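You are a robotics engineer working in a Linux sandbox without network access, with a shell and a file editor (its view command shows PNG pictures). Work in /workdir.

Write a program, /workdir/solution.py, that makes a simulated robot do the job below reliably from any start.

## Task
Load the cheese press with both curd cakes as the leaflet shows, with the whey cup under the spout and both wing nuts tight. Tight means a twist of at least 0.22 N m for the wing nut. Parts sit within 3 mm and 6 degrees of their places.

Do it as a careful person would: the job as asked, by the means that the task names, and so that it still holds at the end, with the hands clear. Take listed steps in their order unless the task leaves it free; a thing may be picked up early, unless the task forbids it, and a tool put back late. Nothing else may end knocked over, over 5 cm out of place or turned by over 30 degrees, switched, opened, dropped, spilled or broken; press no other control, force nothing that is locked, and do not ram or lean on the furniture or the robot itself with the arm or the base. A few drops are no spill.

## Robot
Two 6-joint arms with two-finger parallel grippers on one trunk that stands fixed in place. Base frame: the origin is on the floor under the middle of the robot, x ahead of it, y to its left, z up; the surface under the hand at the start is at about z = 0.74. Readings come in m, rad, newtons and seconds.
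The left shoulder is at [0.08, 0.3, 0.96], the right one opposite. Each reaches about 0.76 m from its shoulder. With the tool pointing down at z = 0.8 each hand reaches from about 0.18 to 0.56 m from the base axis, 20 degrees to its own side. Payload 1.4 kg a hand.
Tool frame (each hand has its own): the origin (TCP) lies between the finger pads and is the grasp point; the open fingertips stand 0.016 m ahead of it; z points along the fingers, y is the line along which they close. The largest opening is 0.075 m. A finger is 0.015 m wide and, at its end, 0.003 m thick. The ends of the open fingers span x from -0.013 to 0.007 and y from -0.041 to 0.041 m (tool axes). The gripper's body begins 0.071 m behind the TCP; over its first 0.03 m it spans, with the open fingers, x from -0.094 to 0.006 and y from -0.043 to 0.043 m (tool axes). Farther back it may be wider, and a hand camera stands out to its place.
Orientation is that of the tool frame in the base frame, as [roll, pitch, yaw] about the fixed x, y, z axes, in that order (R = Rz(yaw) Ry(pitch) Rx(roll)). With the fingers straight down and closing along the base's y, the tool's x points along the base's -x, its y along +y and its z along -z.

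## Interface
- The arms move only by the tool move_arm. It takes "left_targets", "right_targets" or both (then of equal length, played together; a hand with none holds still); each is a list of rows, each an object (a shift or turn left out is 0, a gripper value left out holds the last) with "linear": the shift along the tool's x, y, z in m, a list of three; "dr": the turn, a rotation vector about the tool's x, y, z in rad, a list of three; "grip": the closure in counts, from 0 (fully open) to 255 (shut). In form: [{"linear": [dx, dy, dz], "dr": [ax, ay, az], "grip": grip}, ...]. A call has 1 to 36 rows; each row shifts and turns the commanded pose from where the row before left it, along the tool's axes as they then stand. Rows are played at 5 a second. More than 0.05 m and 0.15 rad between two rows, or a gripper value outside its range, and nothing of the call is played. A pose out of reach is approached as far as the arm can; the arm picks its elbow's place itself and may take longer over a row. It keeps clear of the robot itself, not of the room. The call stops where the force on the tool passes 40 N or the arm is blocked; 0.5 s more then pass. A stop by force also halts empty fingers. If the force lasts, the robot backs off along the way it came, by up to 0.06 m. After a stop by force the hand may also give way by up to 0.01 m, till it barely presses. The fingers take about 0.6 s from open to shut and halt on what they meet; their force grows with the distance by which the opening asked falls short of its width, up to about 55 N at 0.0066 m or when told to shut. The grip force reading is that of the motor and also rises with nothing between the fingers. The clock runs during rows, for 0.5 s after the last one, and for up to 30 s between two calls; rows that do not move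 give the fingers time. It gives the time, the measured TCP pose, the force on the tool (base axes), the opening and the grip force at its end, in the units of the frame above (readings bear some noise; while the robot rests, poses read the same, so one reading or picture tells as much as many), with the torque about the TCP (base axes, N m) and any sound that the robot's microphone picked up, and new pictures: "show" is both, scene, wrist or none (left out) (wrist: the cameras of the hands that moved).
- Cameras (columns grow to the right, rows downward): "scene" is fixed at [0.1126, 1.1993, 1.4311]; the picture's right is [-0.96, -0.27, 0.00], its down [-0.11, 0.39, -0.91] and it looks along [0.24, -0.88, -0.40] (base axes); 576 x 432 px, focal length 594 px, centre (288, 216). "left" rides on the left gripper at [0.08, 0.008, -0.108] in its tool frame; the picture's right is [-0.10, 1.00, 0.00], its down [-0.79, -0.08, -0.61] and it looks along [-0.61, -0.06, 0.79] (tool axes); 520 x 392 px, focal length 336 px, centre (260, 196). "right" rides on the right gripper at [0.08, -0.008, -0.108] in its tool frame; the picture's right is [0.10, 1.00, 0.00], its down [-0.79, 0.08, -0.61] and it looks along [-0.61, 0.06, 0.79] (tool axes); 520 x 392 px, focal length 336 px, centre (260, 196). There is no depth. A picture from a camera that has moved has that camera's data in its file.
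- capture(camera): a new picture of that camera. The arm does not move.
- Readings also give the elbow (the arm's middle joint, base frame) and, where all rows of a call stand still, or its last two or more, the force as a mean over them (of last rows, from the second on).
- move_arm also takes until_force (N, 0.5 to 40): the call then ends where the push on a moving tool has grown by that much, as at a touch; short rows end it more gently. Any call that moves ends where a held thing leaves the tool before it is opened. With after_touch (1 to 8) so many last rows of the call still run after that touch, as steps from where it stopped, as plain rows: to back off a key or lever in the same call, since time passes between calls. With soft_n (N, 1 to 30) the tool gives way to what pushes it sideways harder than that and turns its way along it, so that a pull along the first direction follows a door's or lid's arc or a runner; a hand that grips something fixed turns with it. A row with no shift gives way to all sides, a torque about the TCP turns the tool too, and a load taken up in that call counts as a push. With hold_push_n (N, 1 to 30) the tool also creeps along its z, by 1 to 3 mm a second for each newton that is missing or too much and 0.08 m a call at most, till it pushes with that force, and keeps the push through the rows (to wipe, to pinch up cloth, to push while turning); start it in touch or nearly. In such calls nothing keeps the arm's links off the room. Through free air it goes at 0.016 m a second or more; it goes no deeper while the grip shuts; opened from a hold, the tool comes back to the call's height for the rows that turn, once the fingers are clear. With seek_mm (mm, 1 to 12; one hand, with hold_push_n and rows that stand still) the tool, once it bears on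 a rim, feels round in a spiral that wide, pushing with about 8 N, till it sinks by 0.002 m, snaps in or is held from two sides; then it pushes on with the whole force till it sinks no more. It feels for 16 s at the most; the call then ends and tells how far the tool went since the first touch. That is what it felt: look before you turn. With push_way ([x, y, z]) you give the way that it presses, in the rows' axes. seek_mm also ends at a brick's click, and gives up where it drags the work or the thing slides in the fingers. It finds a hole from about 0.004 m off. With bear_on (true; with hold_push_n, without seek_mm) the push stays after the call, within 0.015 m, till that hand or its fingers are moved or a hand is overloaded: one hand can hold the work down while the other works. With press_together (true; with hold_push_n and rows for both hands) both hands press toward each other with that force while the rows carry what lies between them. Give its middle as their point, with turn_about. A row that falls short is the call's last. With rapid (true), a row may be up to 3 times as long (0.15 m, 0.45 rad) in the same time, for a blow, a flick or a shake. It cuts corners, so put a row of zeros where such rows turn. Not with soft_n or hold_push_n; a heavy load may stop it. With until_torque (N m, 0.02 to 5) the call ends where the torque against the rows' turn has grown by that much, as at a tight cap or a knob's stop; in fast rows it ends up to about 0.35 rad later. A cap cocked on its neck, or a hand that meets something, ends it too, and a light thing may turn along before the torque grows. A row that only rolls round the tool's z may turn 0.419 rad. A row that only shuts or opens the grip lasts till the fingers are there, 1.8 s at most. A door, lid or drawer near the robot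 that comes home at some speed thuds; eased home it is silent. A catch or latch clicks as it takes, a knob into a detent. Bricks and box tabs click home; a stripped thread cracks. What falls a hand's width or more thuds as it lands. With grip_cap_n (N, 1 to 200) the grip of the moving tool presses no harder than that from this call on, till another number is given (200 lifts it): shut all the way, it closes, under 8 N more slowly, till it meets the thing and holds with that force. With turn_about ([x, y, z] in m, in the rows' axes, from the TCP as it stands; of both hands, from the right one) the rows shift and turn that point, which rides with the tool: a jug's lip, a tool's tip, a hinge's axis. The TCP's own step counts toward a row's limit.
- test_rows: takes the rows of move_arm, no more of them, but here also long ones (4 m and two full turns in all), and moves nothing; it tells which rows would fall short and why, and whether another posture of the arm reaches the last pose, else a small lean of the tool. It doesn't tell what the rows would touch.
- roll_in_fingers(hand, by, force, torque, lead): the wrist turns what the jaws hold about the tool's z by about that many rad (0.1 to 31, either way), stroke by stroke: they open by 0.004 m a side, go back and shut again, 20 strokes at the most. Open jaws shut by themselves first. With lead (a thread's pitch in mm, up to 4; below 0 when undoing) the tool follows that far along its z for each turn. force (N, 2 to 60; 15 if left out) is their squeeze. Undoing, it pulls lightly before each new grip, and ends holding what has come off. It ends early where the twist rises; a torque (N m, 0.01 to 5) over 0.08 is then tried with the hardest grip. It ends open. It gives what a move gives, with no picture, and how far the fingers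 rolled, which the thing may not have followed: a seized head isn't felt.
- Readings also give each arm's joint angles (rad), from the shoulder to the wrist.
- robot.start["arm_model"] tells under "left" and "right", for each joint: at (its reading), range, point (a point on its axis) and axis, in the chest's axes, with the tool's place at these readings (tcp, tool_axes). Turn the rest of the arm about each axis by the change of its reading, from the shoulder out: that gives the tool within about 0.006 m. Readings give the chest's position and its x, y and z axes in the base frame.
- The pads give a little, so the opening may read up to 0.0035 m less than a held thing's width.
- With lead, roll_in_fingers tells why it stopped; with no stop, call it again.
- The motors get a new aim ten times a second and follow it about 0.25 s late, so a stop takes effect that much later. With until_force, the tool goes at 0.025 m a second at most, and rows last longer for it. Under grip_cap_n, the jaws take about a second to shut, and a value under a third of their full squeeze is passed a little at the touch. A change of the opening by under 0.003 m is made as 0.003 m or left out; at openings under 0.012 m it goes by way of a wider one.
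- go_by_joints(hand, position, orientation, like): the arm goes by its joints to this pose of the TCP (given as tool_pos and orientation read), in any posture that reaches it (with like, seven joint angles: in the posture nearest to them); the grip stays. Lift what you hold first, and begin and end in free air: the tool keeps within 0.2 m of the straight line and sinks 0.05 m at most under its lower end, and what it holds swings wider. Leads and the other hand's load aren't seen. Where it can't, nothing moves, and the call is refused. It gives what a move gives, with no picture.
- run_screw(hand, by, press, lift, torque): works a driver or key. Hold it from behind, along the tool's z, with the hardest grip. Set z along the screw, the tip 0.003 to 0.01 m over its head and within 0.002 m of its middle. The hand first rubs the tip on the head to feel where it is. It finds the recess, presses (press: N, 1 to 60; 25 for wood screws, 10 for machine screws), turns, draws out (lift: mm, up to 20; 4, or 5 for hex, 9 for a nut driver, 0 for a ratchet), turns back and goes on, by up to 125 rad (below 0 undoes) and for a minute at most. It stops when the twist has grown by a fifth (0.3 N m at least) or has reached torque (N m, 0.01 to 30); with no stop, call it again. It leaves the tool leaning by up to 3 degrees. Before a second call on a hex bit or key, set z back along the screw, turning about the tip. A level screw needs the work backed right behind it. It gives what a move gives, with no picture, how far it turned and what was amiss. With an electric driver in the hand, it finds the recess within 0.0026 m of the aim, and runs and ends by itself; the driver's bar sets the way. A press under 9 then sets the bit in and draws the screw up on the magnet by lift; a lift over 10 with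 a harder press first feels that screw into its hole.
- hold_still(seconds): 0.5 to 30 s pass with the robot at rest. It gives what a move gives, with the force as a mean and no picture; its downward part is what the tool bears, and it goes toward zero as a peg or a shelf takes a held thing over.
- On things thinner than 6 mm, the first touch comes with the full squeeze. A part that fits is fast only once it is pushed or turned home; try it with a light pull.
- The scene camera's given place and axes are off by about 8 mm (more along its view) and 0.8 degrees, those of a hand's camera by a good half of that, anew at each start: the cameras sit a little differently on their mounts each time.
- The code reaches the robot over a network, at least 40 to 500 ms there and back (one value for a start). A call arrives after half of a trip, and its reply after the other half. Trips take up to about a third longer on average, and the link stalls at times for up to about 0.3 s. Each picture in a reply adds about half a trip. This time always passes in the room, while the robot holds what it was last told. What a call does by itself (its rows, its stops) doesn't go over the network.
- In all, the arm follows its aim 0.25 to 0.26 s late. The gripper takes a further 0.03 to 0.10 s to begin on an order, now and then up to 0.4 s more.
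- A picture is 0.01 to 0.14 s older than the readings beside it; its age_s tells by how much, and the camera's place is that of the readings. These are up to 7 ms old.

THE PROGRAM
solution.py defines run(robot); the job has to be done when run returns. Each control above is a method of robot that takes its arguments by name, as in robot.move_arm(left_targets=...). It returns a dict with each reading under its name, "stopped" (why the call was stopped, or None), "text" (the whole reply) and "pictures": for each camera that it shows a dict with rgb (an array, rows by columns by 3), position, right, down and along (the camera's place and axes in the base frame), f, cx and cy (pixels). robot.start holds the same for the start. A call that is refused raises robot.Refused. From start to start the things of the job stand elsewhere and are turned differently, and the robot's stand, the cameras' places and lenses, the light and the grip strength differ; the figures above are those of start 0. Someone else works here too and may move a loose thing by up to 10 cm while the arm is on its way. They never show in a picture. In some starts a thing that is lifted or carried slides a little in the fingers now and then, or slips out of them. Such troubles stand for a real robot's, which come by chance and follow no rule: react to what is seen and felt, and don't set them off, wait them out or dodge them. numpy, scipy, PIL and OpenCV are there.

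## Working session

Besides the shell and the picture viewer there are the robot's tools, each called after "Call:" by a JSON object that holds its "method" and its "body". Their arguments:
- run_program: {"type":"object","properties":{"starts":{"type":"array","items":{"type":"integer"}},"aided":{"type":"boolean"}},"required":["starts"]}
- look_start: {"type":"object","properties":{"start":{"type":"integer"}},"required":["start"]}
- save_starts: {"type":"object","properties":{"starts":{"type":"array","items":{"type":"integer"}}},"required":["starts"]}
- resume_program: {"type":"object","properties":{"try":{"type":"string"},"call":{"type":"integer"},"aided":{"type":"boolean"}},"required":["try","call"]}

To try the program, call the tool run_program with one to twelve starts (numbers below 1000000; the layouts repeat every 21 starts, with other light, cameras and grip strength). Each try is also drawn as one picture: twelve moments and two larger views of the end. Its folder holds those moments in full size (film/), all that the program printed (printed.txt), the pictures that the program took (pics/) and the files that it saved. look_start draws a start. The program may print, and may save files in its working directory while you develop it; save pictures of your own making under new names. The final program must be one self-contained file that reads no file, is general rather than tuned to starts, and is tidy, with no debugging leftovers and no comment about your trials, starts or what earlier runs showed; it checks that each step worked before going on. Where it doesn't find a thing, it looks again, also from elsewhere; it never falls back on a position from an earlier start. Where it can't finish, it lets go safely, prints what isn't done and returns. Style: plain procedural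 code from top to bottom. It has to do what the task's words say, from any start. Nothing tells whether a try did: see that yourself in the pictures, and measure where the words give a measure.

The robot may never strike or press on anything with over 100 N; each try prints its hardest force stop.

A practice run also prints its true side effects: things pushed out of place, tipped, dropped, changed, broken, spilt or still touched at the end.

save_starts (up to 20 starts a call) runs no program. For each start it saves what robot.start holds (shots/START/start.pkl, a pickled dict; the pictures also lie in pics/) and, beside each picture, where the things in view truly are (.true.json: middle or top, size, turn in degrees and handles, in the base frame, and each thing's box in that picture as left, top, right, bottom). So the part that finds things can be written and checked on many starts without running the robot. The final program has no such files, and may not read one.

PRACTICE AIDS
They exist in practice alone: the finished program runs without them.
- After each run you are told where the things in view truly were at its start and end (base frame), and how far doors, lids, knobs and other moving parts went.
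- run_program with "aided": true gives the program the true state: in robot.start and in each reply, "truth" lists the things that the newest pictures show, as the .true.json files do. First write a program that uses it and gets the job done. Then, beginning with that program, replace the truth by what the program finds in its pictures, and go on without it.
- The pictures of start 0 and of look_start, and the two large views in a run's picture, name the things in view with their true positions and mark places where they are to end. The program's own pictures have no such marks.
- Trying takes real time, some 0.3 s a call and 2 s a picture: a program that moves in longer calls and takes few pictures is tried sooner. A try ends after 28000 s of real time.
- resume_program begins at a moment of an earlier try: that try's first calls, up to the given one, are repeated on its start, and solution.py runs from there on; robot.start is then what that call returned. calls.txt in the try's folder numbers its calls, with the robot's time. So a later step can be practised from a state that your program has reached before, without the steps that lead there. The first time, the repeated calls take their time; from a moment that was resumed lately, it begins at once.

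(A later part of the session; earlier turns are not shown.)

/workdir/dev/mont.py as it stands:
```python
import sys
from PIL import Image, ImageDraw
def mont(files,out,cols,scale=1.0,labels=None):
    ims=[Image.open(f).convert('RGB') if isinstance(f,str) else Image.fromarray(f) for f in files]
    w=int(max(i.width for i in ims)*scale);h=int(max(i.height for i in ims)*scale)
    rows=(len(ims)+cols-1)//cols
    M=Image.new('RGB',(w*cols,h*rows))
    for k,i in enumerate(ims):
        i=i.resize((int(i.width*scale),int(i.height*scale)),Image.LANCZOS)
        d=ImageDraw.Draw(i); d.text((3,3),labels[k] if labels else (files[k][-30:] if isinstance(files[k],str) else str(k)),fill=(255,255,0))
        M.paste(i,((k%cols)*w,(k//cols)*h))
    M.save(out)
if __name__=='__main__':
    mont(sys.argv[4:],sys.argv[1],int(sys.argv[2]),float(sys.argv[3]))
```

View /workdir/dev/m.png

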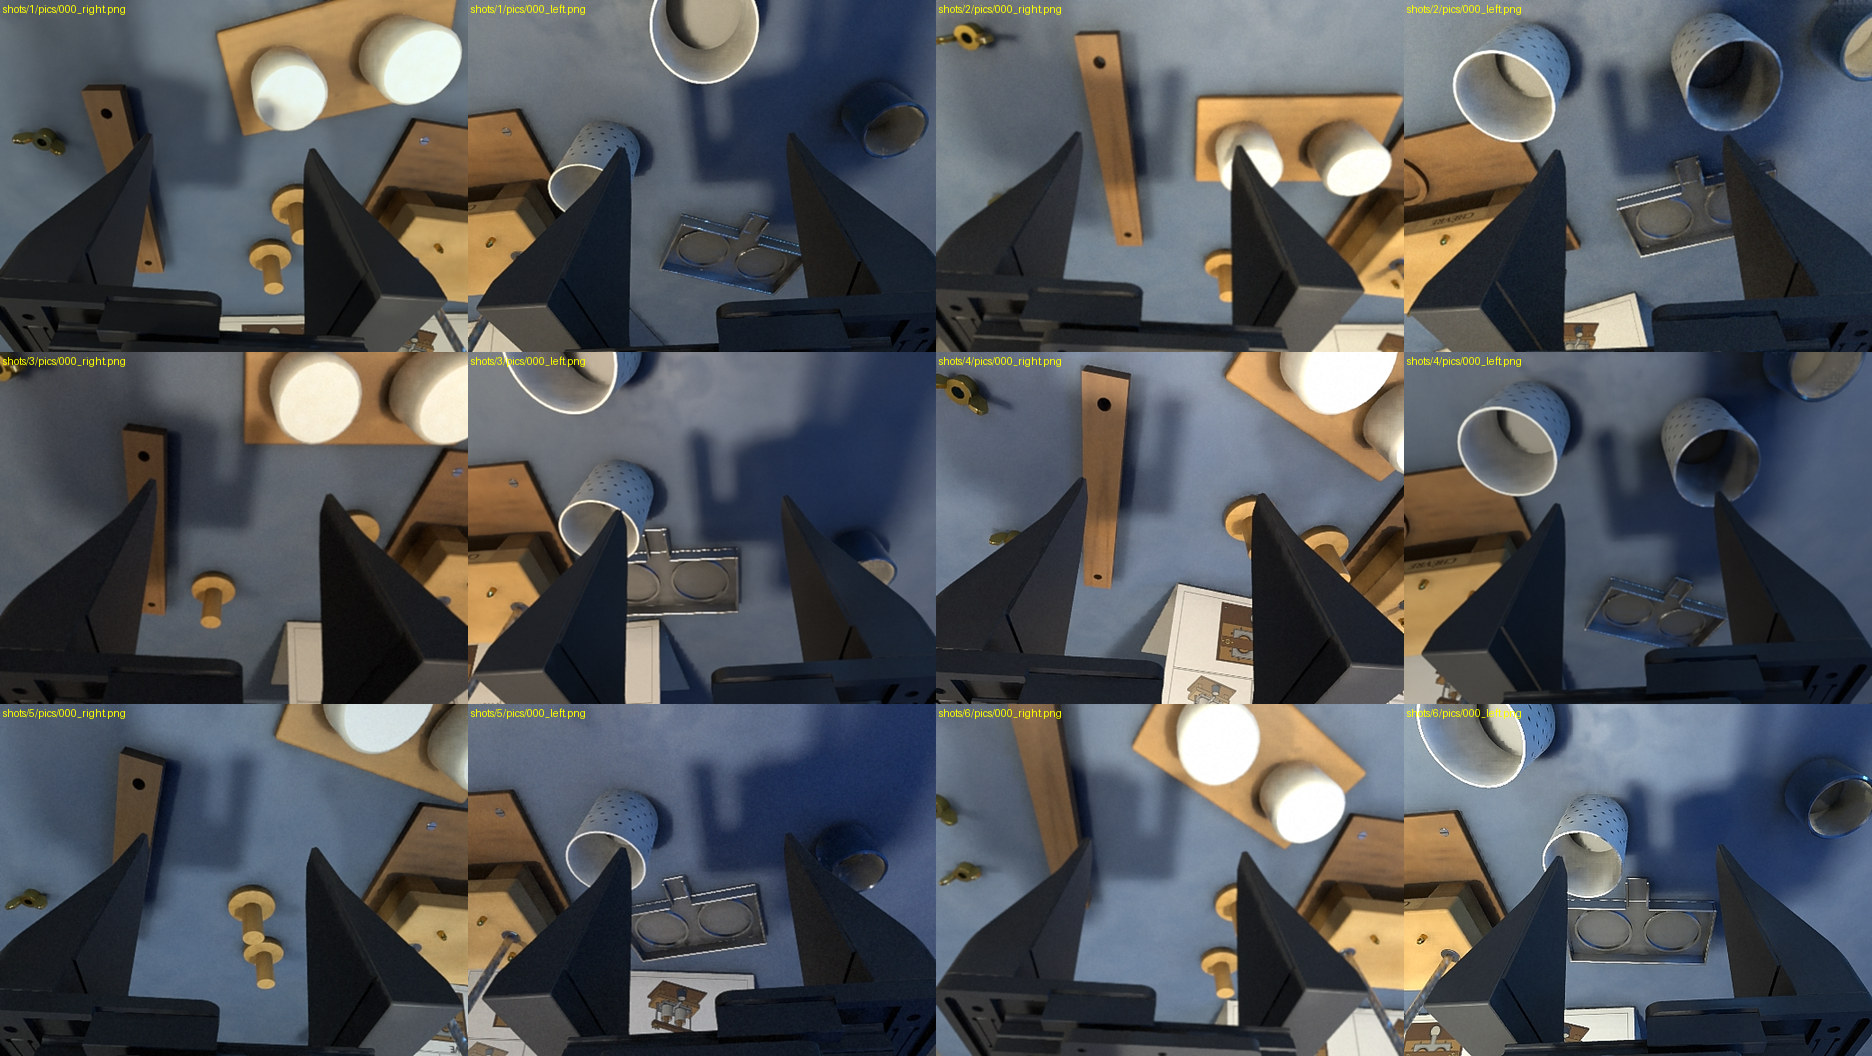

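View /workdir/runs/002_start8/pics/000_scene.png

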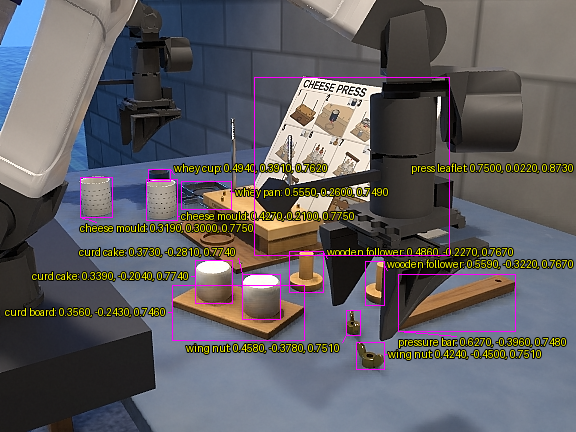

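```bash
cd /workdir; ls -R runs; python3 - <<'E'
import pickle,numpy as np
np.set_printoptions(precision=4,suppress=True)
for s in range(0,20,3):
    d=pickle.load(open(f'/workdir/shots/{s}/start.pkl','rb'))
    from scipy.spatial.transform import Rotation as Rot
    for h in ('left','right'):
        R=Rot.from_euler('xyz',d[h+'_orientation']).as_matrix(); p=np.array(d[h+'_tool_pos'])
        c=d['pictures'][h]
        print(s,h,R.T@(np.array(c['position'])-p),R.T@c['right'],R.T@c['down'],R.T@c['along'],c['f'],c['cx'],c['cy'])
print({k:type(v) for k,v in c.items()})
E
pip list 2>/dev/null
```

```text
runs:
002_start8

runs/002_start8:
pics

runs/002_start8/pics:
000_left.json
000_left.png
000_right.json
000_right.png
000_scene.json
000_scene.png
0 left [ 0.081   0.0079 -0.1078] [-0.0969  0.9953 -0.0012] [-0.7872 -0.0774 -0.6118] [-0.6091 -0.0583  0.791 ] 335.6 260.0 196.0
0 right [ 0.0798 -0.008  -0.1085] [ 0.096   0.9954 -0.0016] [-0.7879  0.075  -0.6113] [-0.6084  0.0599  0.7915] 335.6 260.0 196.0
3 left [ 0.0797  0.0085 -0.1081] [-0.0962  0.9953  0.0005] [-0.7863 -0.0757 -0.6133] [-0.6104 -0.0594  0.7898] 335.6 260.0 196.0
3 right [ 0.08   -0.008  -0.1085] [ 0.0991  0.9951 -0.0006] [-0.7854  0.0778 -0.614 ] [-0.611   0.0614  0.7893] 335.6 260.0 196.0
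6 left [ 0.0789  0.0069 -0.1082] [-0.0963  0.9954 -0.0004] [-0.787  -0.0765 -0.6123] [-0.6095 -0.0586  0.7906] 335.6 260.0 196.0
6 right [ 0.0794 -0.0078 -0.1088] [ 0.098   0.9952 -0.0003] [-0.7868  0.0775 -0.6123] [-0.6093  0.0602  0.7907] 335.6 260.0 196.0
9 left [ 0.0754  0.0082 -0.1032] [-0.0978  0.9952 -0.0003] [-0.7869 -0.0775 -0.6122] [-0.6093 -0.0596  0.7908] 335.6 260.0 196.0
9 right [ 0.0782 -0.0076 -0.107 ] [ 0.0968  0.9953 -0.0002] [-0.7871  0.0763 -0.6123] [-0.6093  0.0594  0.7907] 335.6 260.0 196.0
12 left [ 0.0802  0.0068 -0.1079] [-0.0972  0.9953  0.0007] [-0.7874 -0.0763 -0.6117] [-0.6087 -0.06    0.7911] 335.6 260.0 196.0
12 right [ 0.0799 -0.0078 -0.1088] [0.0985 0.9952 0.0004] [-0.7876  0.0783 -0.6113] [-0.6084  0.0599  0.7914] 335.6 260.0 196.0
15 left [ 0.0806  0.0075 -0.1082] [-0.0987  0.9951  0.0008] [-0.7873 -0.0777 -0.6116] [-0.6086 -0.061   0.7912] 335.6 260.0 196.0
15 right [ 0.0798 -0.0078 -0.1088] [0.0976 0.9953 0.0005] [-0.7871  0.0776 -0.6119] [-0.609   0.0593  0.7909] 335.6 260.0 196.0
18 left [ 0.0802  0.0071 -0.1079] [-0.0966  0.9953 -0.0005] [-0.7862 -0.0766 -0.6132] [-0.6103 -0.0588  0.79  ] 335.6 260.0 196.0
18 right [ 0.0797 -0.0078 -0.1087] [ 0.0968  0.9954 -0.001 ] [-0.7867  0.0759 -0.6126] [-0.6097  0.06    0.7904] 335.6 260.0 196.0
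{'position': <class 'numpy.ndarray'>, 'right': <class 'numpy.ndarray'>, 'down': <class 'numpy.ndarray'>, 'along': <class 'numpy.ndarray'>, 'f': <class 'float'>, 'cx': <class 'float'>, 'cy': <class 'float'>, 'age_s': <class 'float'>, 'rgb': <class 'numpy.ndarray'>}
```

```bash
cd /workdir; cat > dev/lib0.py <<'E'
import numpy as np, pickle, time
from scipy.spatial.transform import Rotation as Rot
np.set_printoptions(precision=4,suppress=True,linewidth=160)
def rv(v): return Rot.from_rotvec(v).as_matrix()
def logR(R): return Rot.from_matrix(R).as_rotvec()
def rz(a): return rv([0,0,a])
def ry(a): return rv([0,a,0])
def rx(a): return rv([a,0,0])
DOWN=np.diag([-1.,1.,-1.])
def tool(yaw=0,lean=0,spin=0,side=0):
    "fingers lean toward heading yaw by lean; spin about vertical-ish own axis"
    return rz(yaw)@ry(-lean)@rx(side)@rz(spin)@DOWN
J=[0,1,3,4,5,6]
class Arm:
    def __init__(s,start,h):
        m=start['arm_model'][h]
        s.q0=np.array(m['at'])[J]; s.lim=np.array(m['range'])[J]
        c=np.array([0,0,0.96])
        s.pt=np.array(m['point'])[J]+c; s.ax=np.array(m['axis'])[J]; s.ax/=np.linalg.norm(s.ax,axis=1)[:,None]
        s.p0=np.array(m['tcp'])+c
        U,_,V=np.linalg.svd(np.array(m['tool_axes']).T); s.R0=U@V
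    def fk(s,q,jac=False):
        R=np.eye(3);t=np.zeros(3);A=[];P=[]
        for i in range(6):
            A.append(R@s.ax[i]);P.append(R@s.pt[i]+t)
            r=rv(s.ax[i]*(q[i]-s.q0[i]))
            t=t+R@(s.pt[i]-r@s.pt[i]);R=R@r
        p=R@s.p0+t;Rt=R@s.R0
        if not jac: return p,Rt
        A=np.array(A);P=np.array(P)
        return p,Rt,np.vstack([np.cross(A,p-P).T,A.T]),P
    def ik(s,p,R,q=None,margin=0.03):
        q=s.q0.copy() if q is None else np.array(q,float)
        for it in range(80):
            pp,RR,Jm,_=s.fk(q,True)
            e=np.r_[p-pp,0.3*logR(R@RR.T)]
            if np.linalg.norm(e)<1e-5: break
            Jm=Jm.copy();Jm[3:]*=0.3
            dq=Jm.T@np.linalg.solve(Jm@Jm.T+1e-4*np.eye(6),e)
            dq*=min(1,0.3/np.abs(dq).max())
            q=np.clip(q+dq,s.lim[:,0]+margin,s.lim[:,1]-margin)
        return q,np.linalg.norm(e)
E
python3 - <<'E'
import sys; sys.path.insert(0,'/workdir/dev')
from lib0 import *
d=pickle.load(open('/workdir/shots/0/start.pkl','rb'))
a=Arm(d,'left')
print(a.fk(a.q0)); print(tool())
# reach map for vertical tool
for z in (0.76,0.8,0.85,0.9,0.95,1.0):
  for spin in (0,0.8,1.57,1.95):
    best=0
    for r in np.arange(0.3,0.6,0.005):
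        q,e=a.ik(np.array([0.06+r,0.3,z]),tool(0,0,spin))
        if e<1e-3: best=r;bq=q
    print(z,spin,round(best,3),bq)
# press position from the scene picture
def ray(c,u,v): return c['along']+c['right']*(u-c['cx'])/c['f']+c['down']*(v-c['cy'])/c['f']
def onz(c,u,v,z): r=ray(c,u,v); return c['position']+r*(z-c['position'][2])/r[2]
c=d['pictures']['scene']
print(onz(c,30+1005/4,120+720/4,0.748),onz(c,30+1118/4,120+510/4,0.748),onz(c,30+692/4,120+680/4,0.748),onz(c,30+1015/4,120+595/4,0.75))
E
```

```text
(array([0.3996, 0.3037, 0.8823]), array([[-0.9998,  0.0131,  0.0163],
       [ 0.0133,  0.9998,  0.0135],
       [-0.0162,  0.0138, -0.9998]]))
[[-1.  0.  0.]
 [ 0.  1.  0.]
 [ 0.  0. -1.]]
0.76 0 0.49 [0.0002 1.4418 0.3441 1.3557 1.5707 0.    ]
0.76 0.8 0.5 [-0.0593  1.3852  0.4591  1.2971  1.5707  0.7405]
0.76 1.57 0.53 [-0.0828  1.3897  0.4501  1.3017  1.5707  1.487 ]
0.76 1.95 0.55 [-0.0765  1.4928  0.2401  1.4077  1.5707  1.8736]
0.8 0 0.485 [0.0002 1.354  0.3638 1.4238 1.5707 0.    ]
0.8 0.8 0.495 [-0.0599  1.3024  0.4679  1.3712  1.5707  0.74  ]
0.8 1.57 0.525 [-0.0836  1.3067  0.4591  1.3756  1.5707  1.4863]
0.8 1.95 0.545 [-0.0772  1.4147  0.2401  1.4862  1.5707  1.8728]
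0.85 0 0.47 [0.0002 1.1716 0.5295 1.4405 1.5707 0.    ]
0.85 0.8 0.485 [-0.0611  1.2115  0.4504  1.4796  1.5707  0.7388]
0.85 1.57 0.515 [-0.0852  1.2165  0.4404  1.4845  1.5707  1.4846]
0.85 1.95 0.53 [-0.0794  1.1898  0.4935  1.4581  1.5707  1.8704]
0.9 0 0.45 [0.0002 1.023  0.6176 1.501  1.5707 0.    ]
0.9 0.8 0.46 [-0.0642  1.0007  0.6599  1.4809  1.5707  0.7357]
0.9 1.57 0.49 [-0.0896  1.0036  0.6544  1.4835  1.5707  1.4803]
0.9 1.95 0.505 [-0.0835  0.9891  0.6818  1.4705  1.5707  1.8664]
0.95 0 0.41 [0.0002 0.778  0.8649 1.4987 1.5707 0.    ]
0.95 0.8 0.42 [-0.0699  0.7639  0.8893  1.4883  1.5707  0.73  ]
0.95 1.57 0.45 [-0.0975  0.7664  0.885   1.49    1.5707  1.4724]
0.95 1.95 0.47 [-0.0899  0.7877  0.8479  1.5058  1.5707  1.86  ]
1.0 0 0.34 [0.0002 0.4524 1.1881 1.5011 1.5707 0.    ]
1.0 0.8 0.355 [-0.0816  0.466   1.168   1.5059  1.5707  0.7183]
1.0 1.57 0.38 [-0.1153  0.4457  1.1978  1.4979  1.5707  1.4545]
1.0 1.95 0.4 [-0.1062  0.4609  1.1756  1.505   1.5707  1.8437]
[0.42   0.1439 0.748 ] [ 0.4201 -0.1161  0.748 ] [0.5992 0.1503 0.748 ] [0.4518 0.0121 0.75  ]
```

```bash
cd /workdir; cat > dev/lib1.py <<'E'
from lib0 import *
class Ctl:
    def __init__(s,robot):
        s.r=robot; s.last=robot.start; s.log=[]
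        s.arm={h:Arm(robot.start,h) for h in ('left','right')}
        s.cmd={h:s.read(h) for h in ('left','right')}
    def read(s,h,d=None):
        d=d or s.last
        return np.array(d[h+'_tool_pos']),Rot.from_euler('xyz',d[h+'_orientation']).as_matrix()
    def q(s,h): return np.array(s.last[h+'_joint angles'])[J]
    def rows(s,h,p,R,step=0.03,ang=0.12,grip=None,n=None):
        p0,R0=s.cmd[h]; w=logR(R0.T@R)
        n=n or max(1,int(np.ceil(max(np.linalg.norm(p-p0)/step,np.linalg.norm(w)/ang))))
        rows=[];Rc=R0
        for i in range(n):
            row={'linear':[float(x) for x in Rc.T@(p-p0)/n],'dr':[float(x) for x in w/n]}
            if grip is not None: row['grip']=grip
            rows.append(row);Rc=Rc@rv(w/n)
        return rows
    def go(s,h,p,R,show='none',step=0.03,ang=0.12,grip=None,still=0,**kw):
        p=np.array(p,float)
        rows=s.rows(h,p,R,step,ang,grip)+[{'linear':[0,0,0]}]*still
        while rows:
            part,rows=rows[:36],rows[36:]
            k=dict(kw)
            if not rows and show!='none': k['show']=show
            s.last=s.r.move_arm(**{h+'_targets':part},**k)
            if s.last['stopped']: print('STOPPED',s.last['stopped']); break
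        s.cmd[h]=(p,R)
        pm,Rm=s.read(h)
        print(h,'t',s.last['time'],'cmd',p,'err mm',(pm-p)*1000,'deg',np.degrees(logR(Rm@R.T)),'F',s.last[h+'_contact_force'],'q',s.q(h))
        s.log.append(dict(h=h,cmd=(p,R),d=s.last))
        return s.last
    def save(s,name='log.pkl'):
        pickle.dump(dict(start=s.r.start,log=s.log),open(name,'wb'))
E
cat > solution.py <<'E'
import sys,os; sys.path.insert(0,'/workdir/dev')
from lib1 import *
def run(robot):
    print(os.getcwd())
    print(robot.start.get('truth'))
    c=Ctl(robot)
    h='left'
    d=c.go(h,[0.40,0.3,1.02],tool(0,0.5))
    print(d['text'])
    c.go(h,[0.48,0.1,1.05],tool(-0.3,0.6),show='wrist')
    c.go(h,[0.62,0.15,1.05],tool(0,0.6),show='wrist')
    c.go(h,[0.64,0.12,0.98],tool(0,0.5),show='wrist')
    c.go(h,[0.60,0.04,1.05],tool(-0.2,0.6),show='wrist')
    c.go(h,[0.42,0.05,1.02],tool(0,0.3),show='wrist')
    c.go(h,[0.40,0.02,0.92],tool(0,0.2),show='wrist')
    d=c.go(h,[0.36,0.02,0.87],tool(0,0.5),show='both')
    print(d['text']); print(d.keys()); print(d.get('truth'))
    c.go(h,[0.40,0.02,1.0],tool(0,0.3))
    c.go(h,[0.40,0.3,1.0],tool(0,0.3),show='both')
    c.save()
E
```

```text
(no output)
```

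Call:
{"method": "run_program", "body": {"starts": [8], "aided": true}}

```text
start 8: the program ran to its end; ended at 18 s after 10 calls; force stops 0; side effects: none; picture: runs/003_start8/film.png
truly, at the start (base frame, m): whey pan middle [0.555, 0.26, 0.749], turned -91.0 degrees; cheese mould middle [0.319, 0.3, 0.775], turned -105.0 degrees; curd cake middle [0.339, -0.204, 0.774], turned -66.0 degrees; wooden follower middle [0.486, -0.227, 0.767], turned -88.0 degrees; cheese mould middle [0.427, 0.21, 0.775], turned -106.0 degrees; curd cake middle [0.373, -0.281, 0.774], turned -66.0 degrees; wooden follower middle [0.559, -0.322, 0.767], turned -78.0 degrees; pressure bar middle [0.627, -0.396, 0.748], turned -1.0 degrees; whey cup middle [0.494, 0.391, 0.762], turned -106.0 degrees; wing nut middle [0.424, -0.45, 0.751], turned -86.0 degrees; wing nut middle [0.458, -0.378, 0.751], turned -120.0 degrees; curd board middle [0.356, -0.243, 0.746], turned -66.0 degrees; press leaflet middle [0.75, 0.022, 0.873], turned -88.0 degrees
truly, at the end (base frame, m): whey pan middle [0.555, 0.26, 0.749], turned -91.0 degrees; cheese mould middle [0.319, 0.3, 0.775], turned -105.0 degrees; curd cake middle [0.339, -0.204, 0.774], turned -66.0 degrees; wooden follower middle [0.486, -0.227, 0.767], turned -88.0 degrees; cheese mould middle [0.427, 0.21, 0.775], turned -106.0 degrees; curd cake middle [0.373, -0.281, 0.774], turned -66.0 degrees; wooden follower middle [0.559, -0.322, 0.767], turned -78.0 degrees; pressure bar middle [0.627, -0.396, 0.748], turned -1.0 degrees; whey cup middle [0.494, 0.391, 0.762], turned -106.0 degrees; wing nut middle [0.424, -0.45, 0.751], turned -86.0 degrees; wing nut middle [0.458, -0.378, 0.751],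 turned -120.0 degrees; curd board middle [0.356, -0.243, 0.746], turned -66.0 degrees
 1.0, 0.0], [0.0, 0.0, 1.0]]
dict_keys(['stopped', 'text', 'time', 'left_tool_pos', 'left_orientation', 'left_contact_force', 'left_wrist_torque', 'left_grip_width', 'left_grasp_force', 'left_joint angles', 'left_elbow', 'right_tool_pos', 'right_orientation', 'right_contact_force', 'right_wrist_torque', 'right_grip_width', 'right_grasp_force', 'right_joint angles', 'right_elbow', "left joints allow a turn about the tool's z of", 'chest position', 'chest axes', 'truth', 'pictures'])
[{'name': 'whey pan', 'centre': [0.555, 0.26, 0.749], 'size': [0.166, 0.12, 0.018], 'yaw': -91.0, 'tilt': 0, 'foot_top_z': [0.74, 0.758]}, {'name': 'cheese mould', 'centre': [0.319, 0.3, 0.775], 'size': [0.059, 0.059, 0.07], 'yaw': -105.0, 'tilt': 0, 'foot_top_z': [0.74, 0.81]}, {'name': 'curd cake', 'centre': [0.339, -0.204, 0.774], 'size': [0.051, 0.051, 0.045], 'yaw': -66.0, 'tilt': 0, 'foot_top_z': [0.752, 0.797]}, {'name': 'wooden follower', 'centre': [0.486, -0.227, 0.767], 'size': [0.052, 0.052, 0.054], 'yaw': -88.0, 'tilt': 0, 'foot_top_z': [0.74, 0.794]}, {'name': 'cheese mould', 'centre': [0.427, 0.21, 0.775], 'size': [0.059, 0.059, 0.07], 'yaw': -106.0, 'tilt': 0, 'foot_top_z': [0.74, 0.81]}, {'name': 'curd cake', 'centre': [0.373, -0.281, 0.774], 'size': [0.051, 0.051, 0.045], 'yaw': -66.0, 'tilt': 0, 'foot_top_z': [0.752, 0.797]}, {'name': 'wooden follower', 'centre': [0.559, -0.322, 0.767], 'size': [0.052, 0.052, 0.054], 'yaw': -78.0, 'tilt': 0, 'foot_top_z': [0.74, 0.794]}, {'name': 'pressure bar', 'centre': [0.627, -0.396, 0.748], 'size': [0.24, 0.032, 0.016], 'yaw': -1.0, 'tilt': 0, 'foot_top_z': [0.74, 0.756]}, {'name': 'whey cup', 'centre': [0.494, 0.391, 0.762], 'size': [0.049, 0.049, 0.044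], 'yaw': -106.0, 'tilt': 0, 'foot_top_z': [0.74, 0.784]}, {'name': 'wing nut', 'centre': [0.424, -0.45, 0.751], 'size': [0.044, 0.018, 0.022], 'yaw': -86.0, 'tilt': 0, 'foot_top_z': [0.74, 0.762]}, {'name': 'wing nut', 'centre': [0.458, -0.378, 0.751], 'size': [0.044, 0.018, 0.022], 'yaw': -120.0, 'tilt': 0, 'foot_top_z': [0.74, 0.762]}, {'name': 'curd board', 'centre': [0.356, -0.243, 0.746], 'size': [0.17, 0.09, 0.012], 'yaw': -66.0, 'tilt': 0, 'foot_top_z': [0.74, 0.752]}]
left t 14.9 cmd [0.4  0.02 1.  ] err mm [-78.   10.5  14.5] deg [-2.1439 -4.992  -6.9441] F [-2.8, 1.8, -1.2] q [0.827 0.239 1.419 1.162 1.796 0.674]
left t 17.5 cmd [0.4 0.3 1. ] err mm [-52.1  14.9   3.2] deg [ 0.4852  0.2616 -5.8484] F [1.2, -0.6, 0.9] q [-0.051 -0.04   1.765  1.126  1.534 -0.148]
```

```bash
cd /workdir; ls -R runs/003_start8 | head -50; cat runs/003_start8/printed.txt | cut -c1-400; cat runs/003_start8/calls.txt | cut -c1-300; python3 dev/mont.py dev/m.png 3 1.2 runs/003_start8/pics/*left.png
```

```text
runs/003_start8:
calls.txt
film
film.png
log.pkl
pics
printed.txt
solution.py

runs/003_start8/film:
00_0s.png
01_0s.png
02_5s.png
03_5s.png
04_10s.png
05_10s.png
06_13s.png
07_13s.png
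08_18s.png
09_18s.png
10_18s.png
11_18s.png

runs/003_start8/pics:
000_left.json
000_left.png
000_right.json
000_right.png
000_scene.json
000_scene.png
002_left.json
002_left.png
003_left.json
003_left.png
005_left.json
005_left.png
006_left.json
006_left.png
007_left.json
007_left.png
009_left.json
009_left.png
010_left.json
010_left.png
010_scene.json
010_scene.png
012_left.json
012_left.png
012_scene.json
012_scene.png
/workdir/runs/003_start8
[{'name': 'whey pan', 'centre': [0.555, 0.26, 0.749], 'size': [0.166, 0.12, 0.018], 'yaw': -91.0, 'tilt': 0, 'foot_top_z': [0.74, 0.758]}, {'name': 'cheese mould', 'centre': [0.319, 0.3, 0.775], 'size': [0.059, 0.059, 0.07], 'yaw': -105.0, 'tilt': 0, 'foot_top_z': [0.74, 0.81]}, {'name': 'curd cake', 'centre': [0.339, -0.204, 0.774], 'size': [0.051, 0.051, 0.045], 'yaw': -66.0, 'tilt': 0, 'foot_to
left t 1.7 cmd [0.4  0.3  1.02] err mm [-0.8 -1.4 -1.2] deg [ 0.4015  1.7725 -0.8626] F [1.5, -0.6, 0.9] q [ 0.007 -0.003  1.7    0.976  1.573 -0.01 ]
time: 1.7
left_tool_pos: [0.3992, 0.2986, 1.0188]
left_orientation: [3.134, 0.469, 3.123]
left_contact_force: [1.5, -0.6, 0.9]
left_wrist_torque: [0.06, 0.1, -0.01]
left_grip_width: 0.0749
left_grasp_force: 0.0
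left_joint angles: [0.007, -0.003, 0.0, 1.7, 0.976, 1.573, -0.01]
left_elbow: [0.0791, 0.3, 1.224]
right_tool_pos: [0.3269, -0.5383, 0.8861]
right_orientation: [-3.117, 0.016, 3.128]
right_contact_force: [0.2, -0.4, -1.1]
right_wrist_torque: [-0.02, 0.02, -0.01]
right_grip_width: 0.0749
right_grasp_force: 0.0
right_joint angles: [-0.651, 0.482, 0.0, 1.597, 1.035, 1.581, -0.637]
right_elbow: [0.1731, -0.3862, 1.194]
left joints allow a turn about the tool's z of: [2.094, -2.094]
chest position: [0.0, 0.0001, 0.9599]
chest axes: [[1.0, 0.0, 0.0], [0.0, 1.0, 0.0], [0.0, 0.0, 1.0]]
left t 3.9 cmd [0.48 0.1  1.05] err mm [ 3.2 -0.7  7.3] deg [-1.4103 -1.6003 -0.9368] F [-3.8, 2.2, -2.2] q [0.457 0.391 1.126 0.995 1.641 0.122]
left t 5.3 cmd [0.62 0.15 1.05] err mm [-58.5 -27.3  12.5] deg [-1.2506 -2.6096 -9.3251] F [-2.4, 0.8, -1.6] q [0.358 0.838 0.363 1.3   1.674 0.166]
left t 6.8 cmd [0.64 0.12 0.98] err mm [-77.3 -13.4  23.5] deg [-0.7448 -1.6144 -8.4671] F [-3.6, 1.7, 0.1] q [0.384 0.955 0.356 1.312 1.679 0.209]
left t 8.3 cmd [0.6  0.04 1.05] err mm [-81.  -16.7  -7.7] deg [-1.3164 -0.0654 -7.7166] F [1.2, -1.5, -0.2] q [0.56  0.901 0.318 1.325 1.682 0.199]
left t 10.4 cmd [0.42 0.05 1.02] err mm [-77.1  10.    2.2] deg [-0.0325 -0.803  -9.2482] F [2.5, -2.6, 0.7] q [0.717 0.293 1.307 1.271 1.735 0.532]
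left t 11.9 cmd [0.4  0.02 0.92] err mm [-82.1  24.5  18.8] deg [ 0.8378 -2.0175 -8.2957] F [0.3, -0.7, 1.7] q [0.78  0.325 1.593 1.044 1.723 0.621]
left t 13.2 cmd [0.36 0.02 0.87] err mm [-92.3  30.6  -3.9] deg [ 2.6194  3.1036 -9.1   ] F [2.2, -2.2, -0.6] q [0.96  0.154 2.129 0.565 1.911 0.74 ]
time: 13.2
left_tool_pos: [0.2677, 0.0506, 0.8661]
left_orientation: [3.096, 0.442, 2.962]
left_contact_force: [2.2, -2.2, -0.6]
left_wrist_torque: [0.02, 0.04, -0.02]
left_grip_width: 0.0749
left_grasp_force: 0.1
left_joint angles: [0.96, 0.154, 0.0, 2.129, 0.565, 1.911, 0.74]
left_elbow: [0.095, 0.2499, 1.2211]
right_tool_pos: [0.3269, -0.5383, 0.8861]
right_orientation: [-3.117, 0.016, 3.128]
right_contact_force: [-1.0, -1.1, 0.3]
right_wrist_torque: [-0.03, 0.03, 0.03]
right_grip_width: 0.0749
right_grasp_force: 0.1
right_joint angles: [-0.651, 0.482, 0.0, 1.597, 1.035, 1.581, -0.637]
right_elbow: [0.1731, -0.3862, 1.194]
left joints allow a turn about the tool's z of: [2.967, -1.222]
chest position: [0.0, 0.0001, 0.9599]
chest axes: [[1.0, 0.0, 0.0], [0.0, 1.0, 0.0], [0.0, 0.0, 1.0]]
dict_keys(['stopped', 'text', 'time', 'left_tool_pos', 'left_orientation', 'left_contact_force', 'left_wrist_torque', 'left_grip_width', 'left_grasp_force', 'left_joint angles', 'left_elbow', 'right_tool_pos', 'right_orientation', 'right_contact_force', 'right_wrist_torque', 'right_grip_width', 'right_grasp_force', 'right_joint angles', 'right_elbow', "left joints allow a turn about the tool's z o
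[{'name': 'whey pan', 'centre': [0.555, 0.26, 0.749], 'size': [0.166, 0.12, 0.018], 'yaw': -91.0, 'tilt': 0, 'foot_top_z': [0.74, 0.758]}, {'name': 'cheese mould', 'centre': [0.319, 0.3, 0.775], 'size': [0.059, 0.059, 0.07], 'yaw': -105.0, 'tilt': 0, 'foot_top_z': [0.74, 0.81]}, {'name': 'curd cake', 'centre': [0.339, -0.204, 0.774], 'size': [0.051, 0.051, 0.045], 'yaw': -66.0, 'tilt': 0, 'foot_to
left t 14.9 cmd [0.4  0.02 1.  ] err mm [-78.   10.5  14.5] deg [-2.1439 -4.992  -6.9441] F [-2.8, 1.8, -1.2] q [0.827 0.239 1.419 1.162 1.796 0.674]
left t 17.5 cmd [0.4 0.3 1. ] err mm [-52.1  14.9   3.2] deg [ 0.4852  0.2616 -5.8484] F [1.2, -0.6, 0.9] q [-0.051 -0.04   1.765  1.126  1.534 -0.148]
1 1.7 s move_arm
2 3.9 s move_arm
3 5.3 s move_arm
4 6.8 s move_arm
5 8.3 s move_arm
6 10.4 s move_arm
7 11.9 s move_arm
8 13.2 s move_arm
9 14.9 s move_arm
10 17.5 s move_arm
```

View /workdir/dev/m.png

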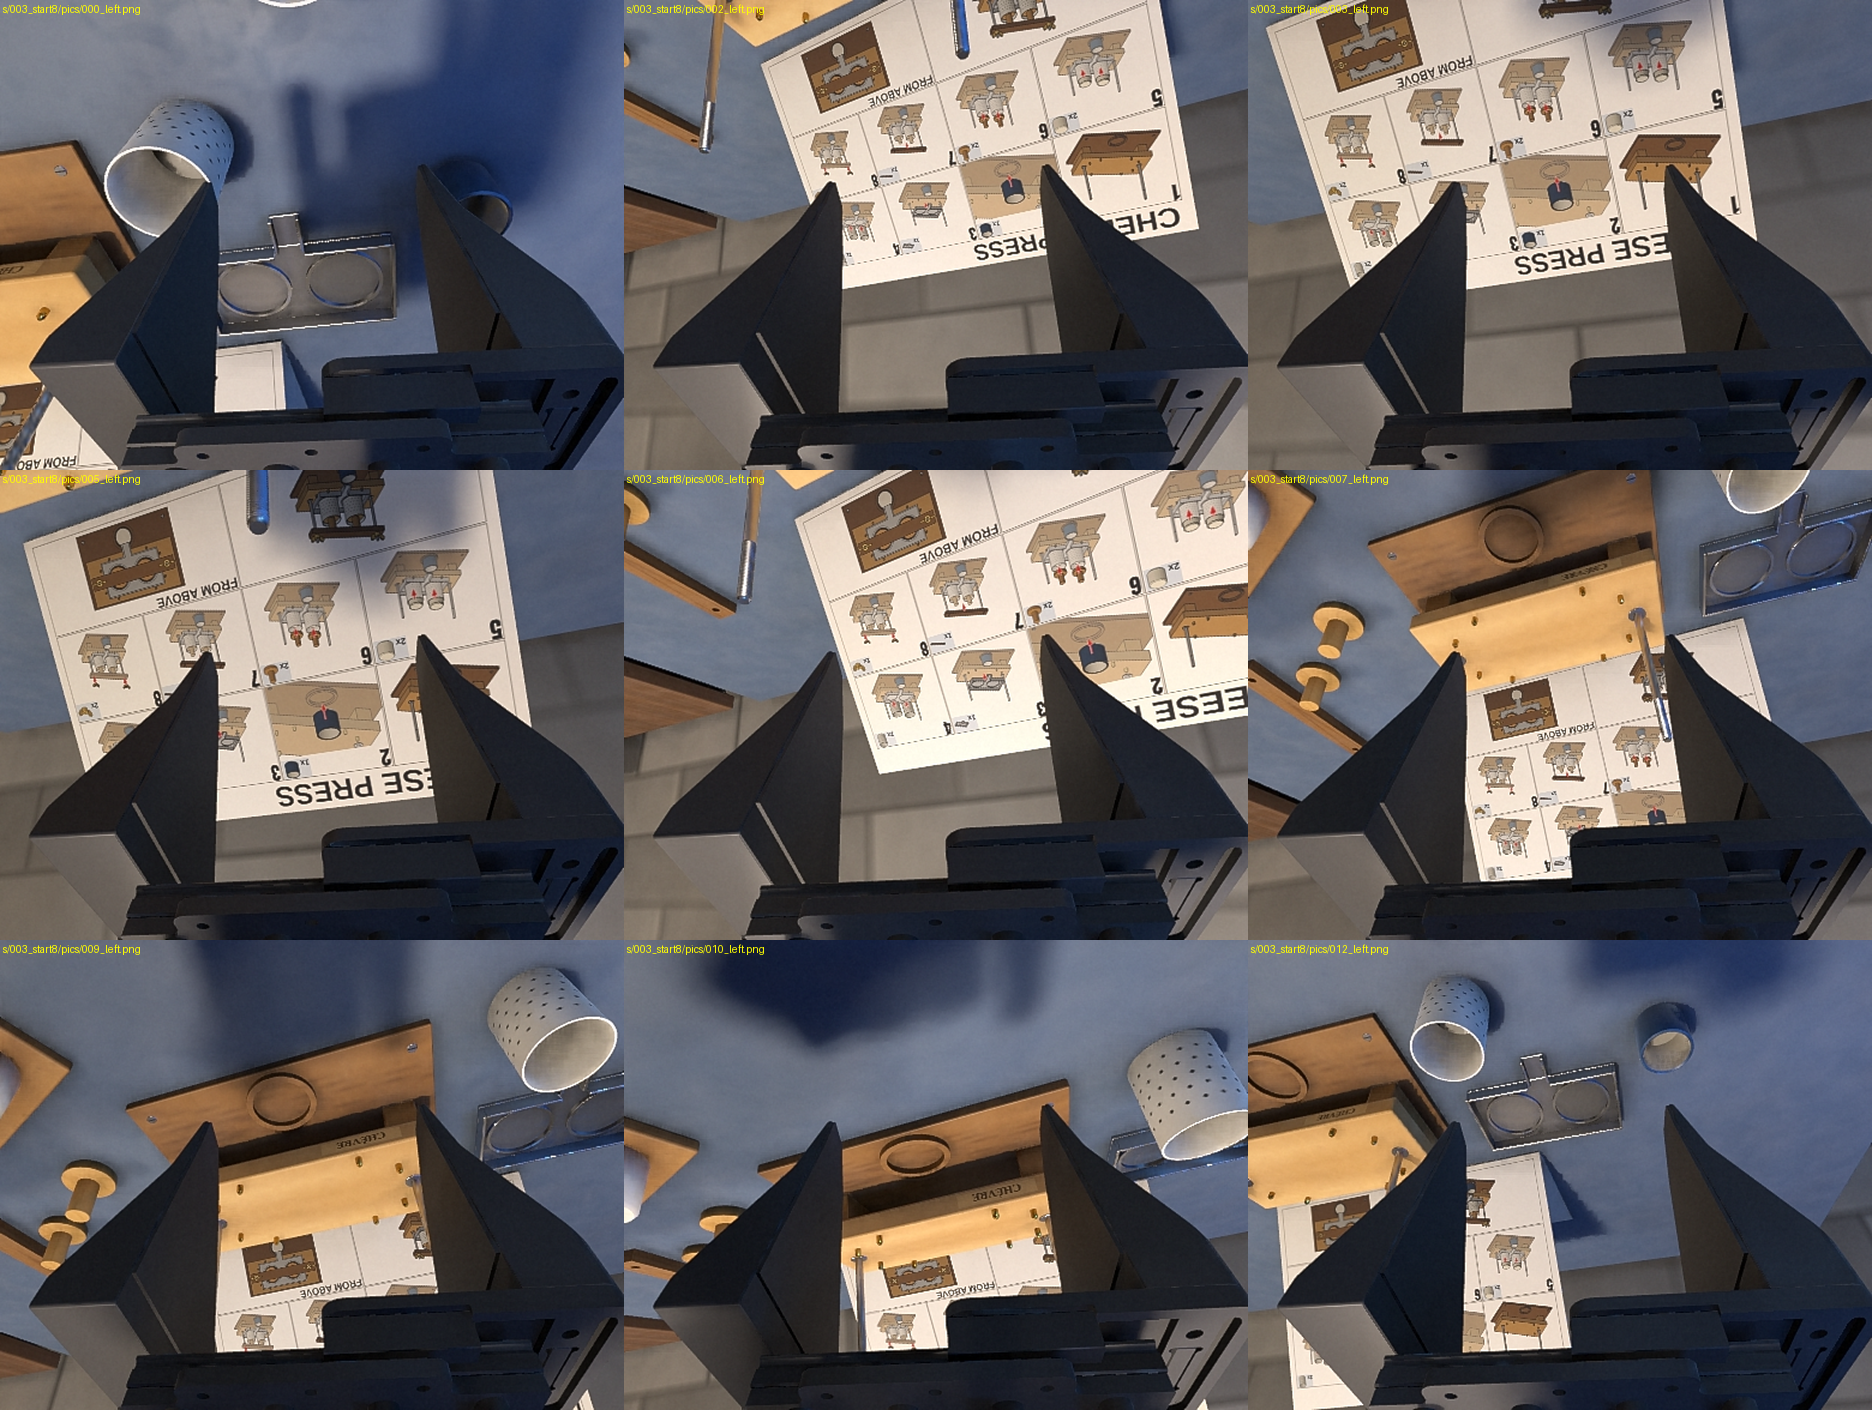

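```bash
cd /workdir; python3 - <<'E'
from PIL import Image
i=Image.open('/workdir/runs/003_start8/pics/005_left.png').crop((0,0,460,290)).rotate(180).resize((1840,1160),Image.LANCZOS); i.save('/workdir/dev/z.png')
i=Image.open('/workdir/runs/003_start8/pics/006_left.png').crop((130,0,520,260)).rotate(180).resize((1560,1040),Image.LANCZOS); i.save('/workdir/dev/z2.png')
E
```

```text
(no output)
```

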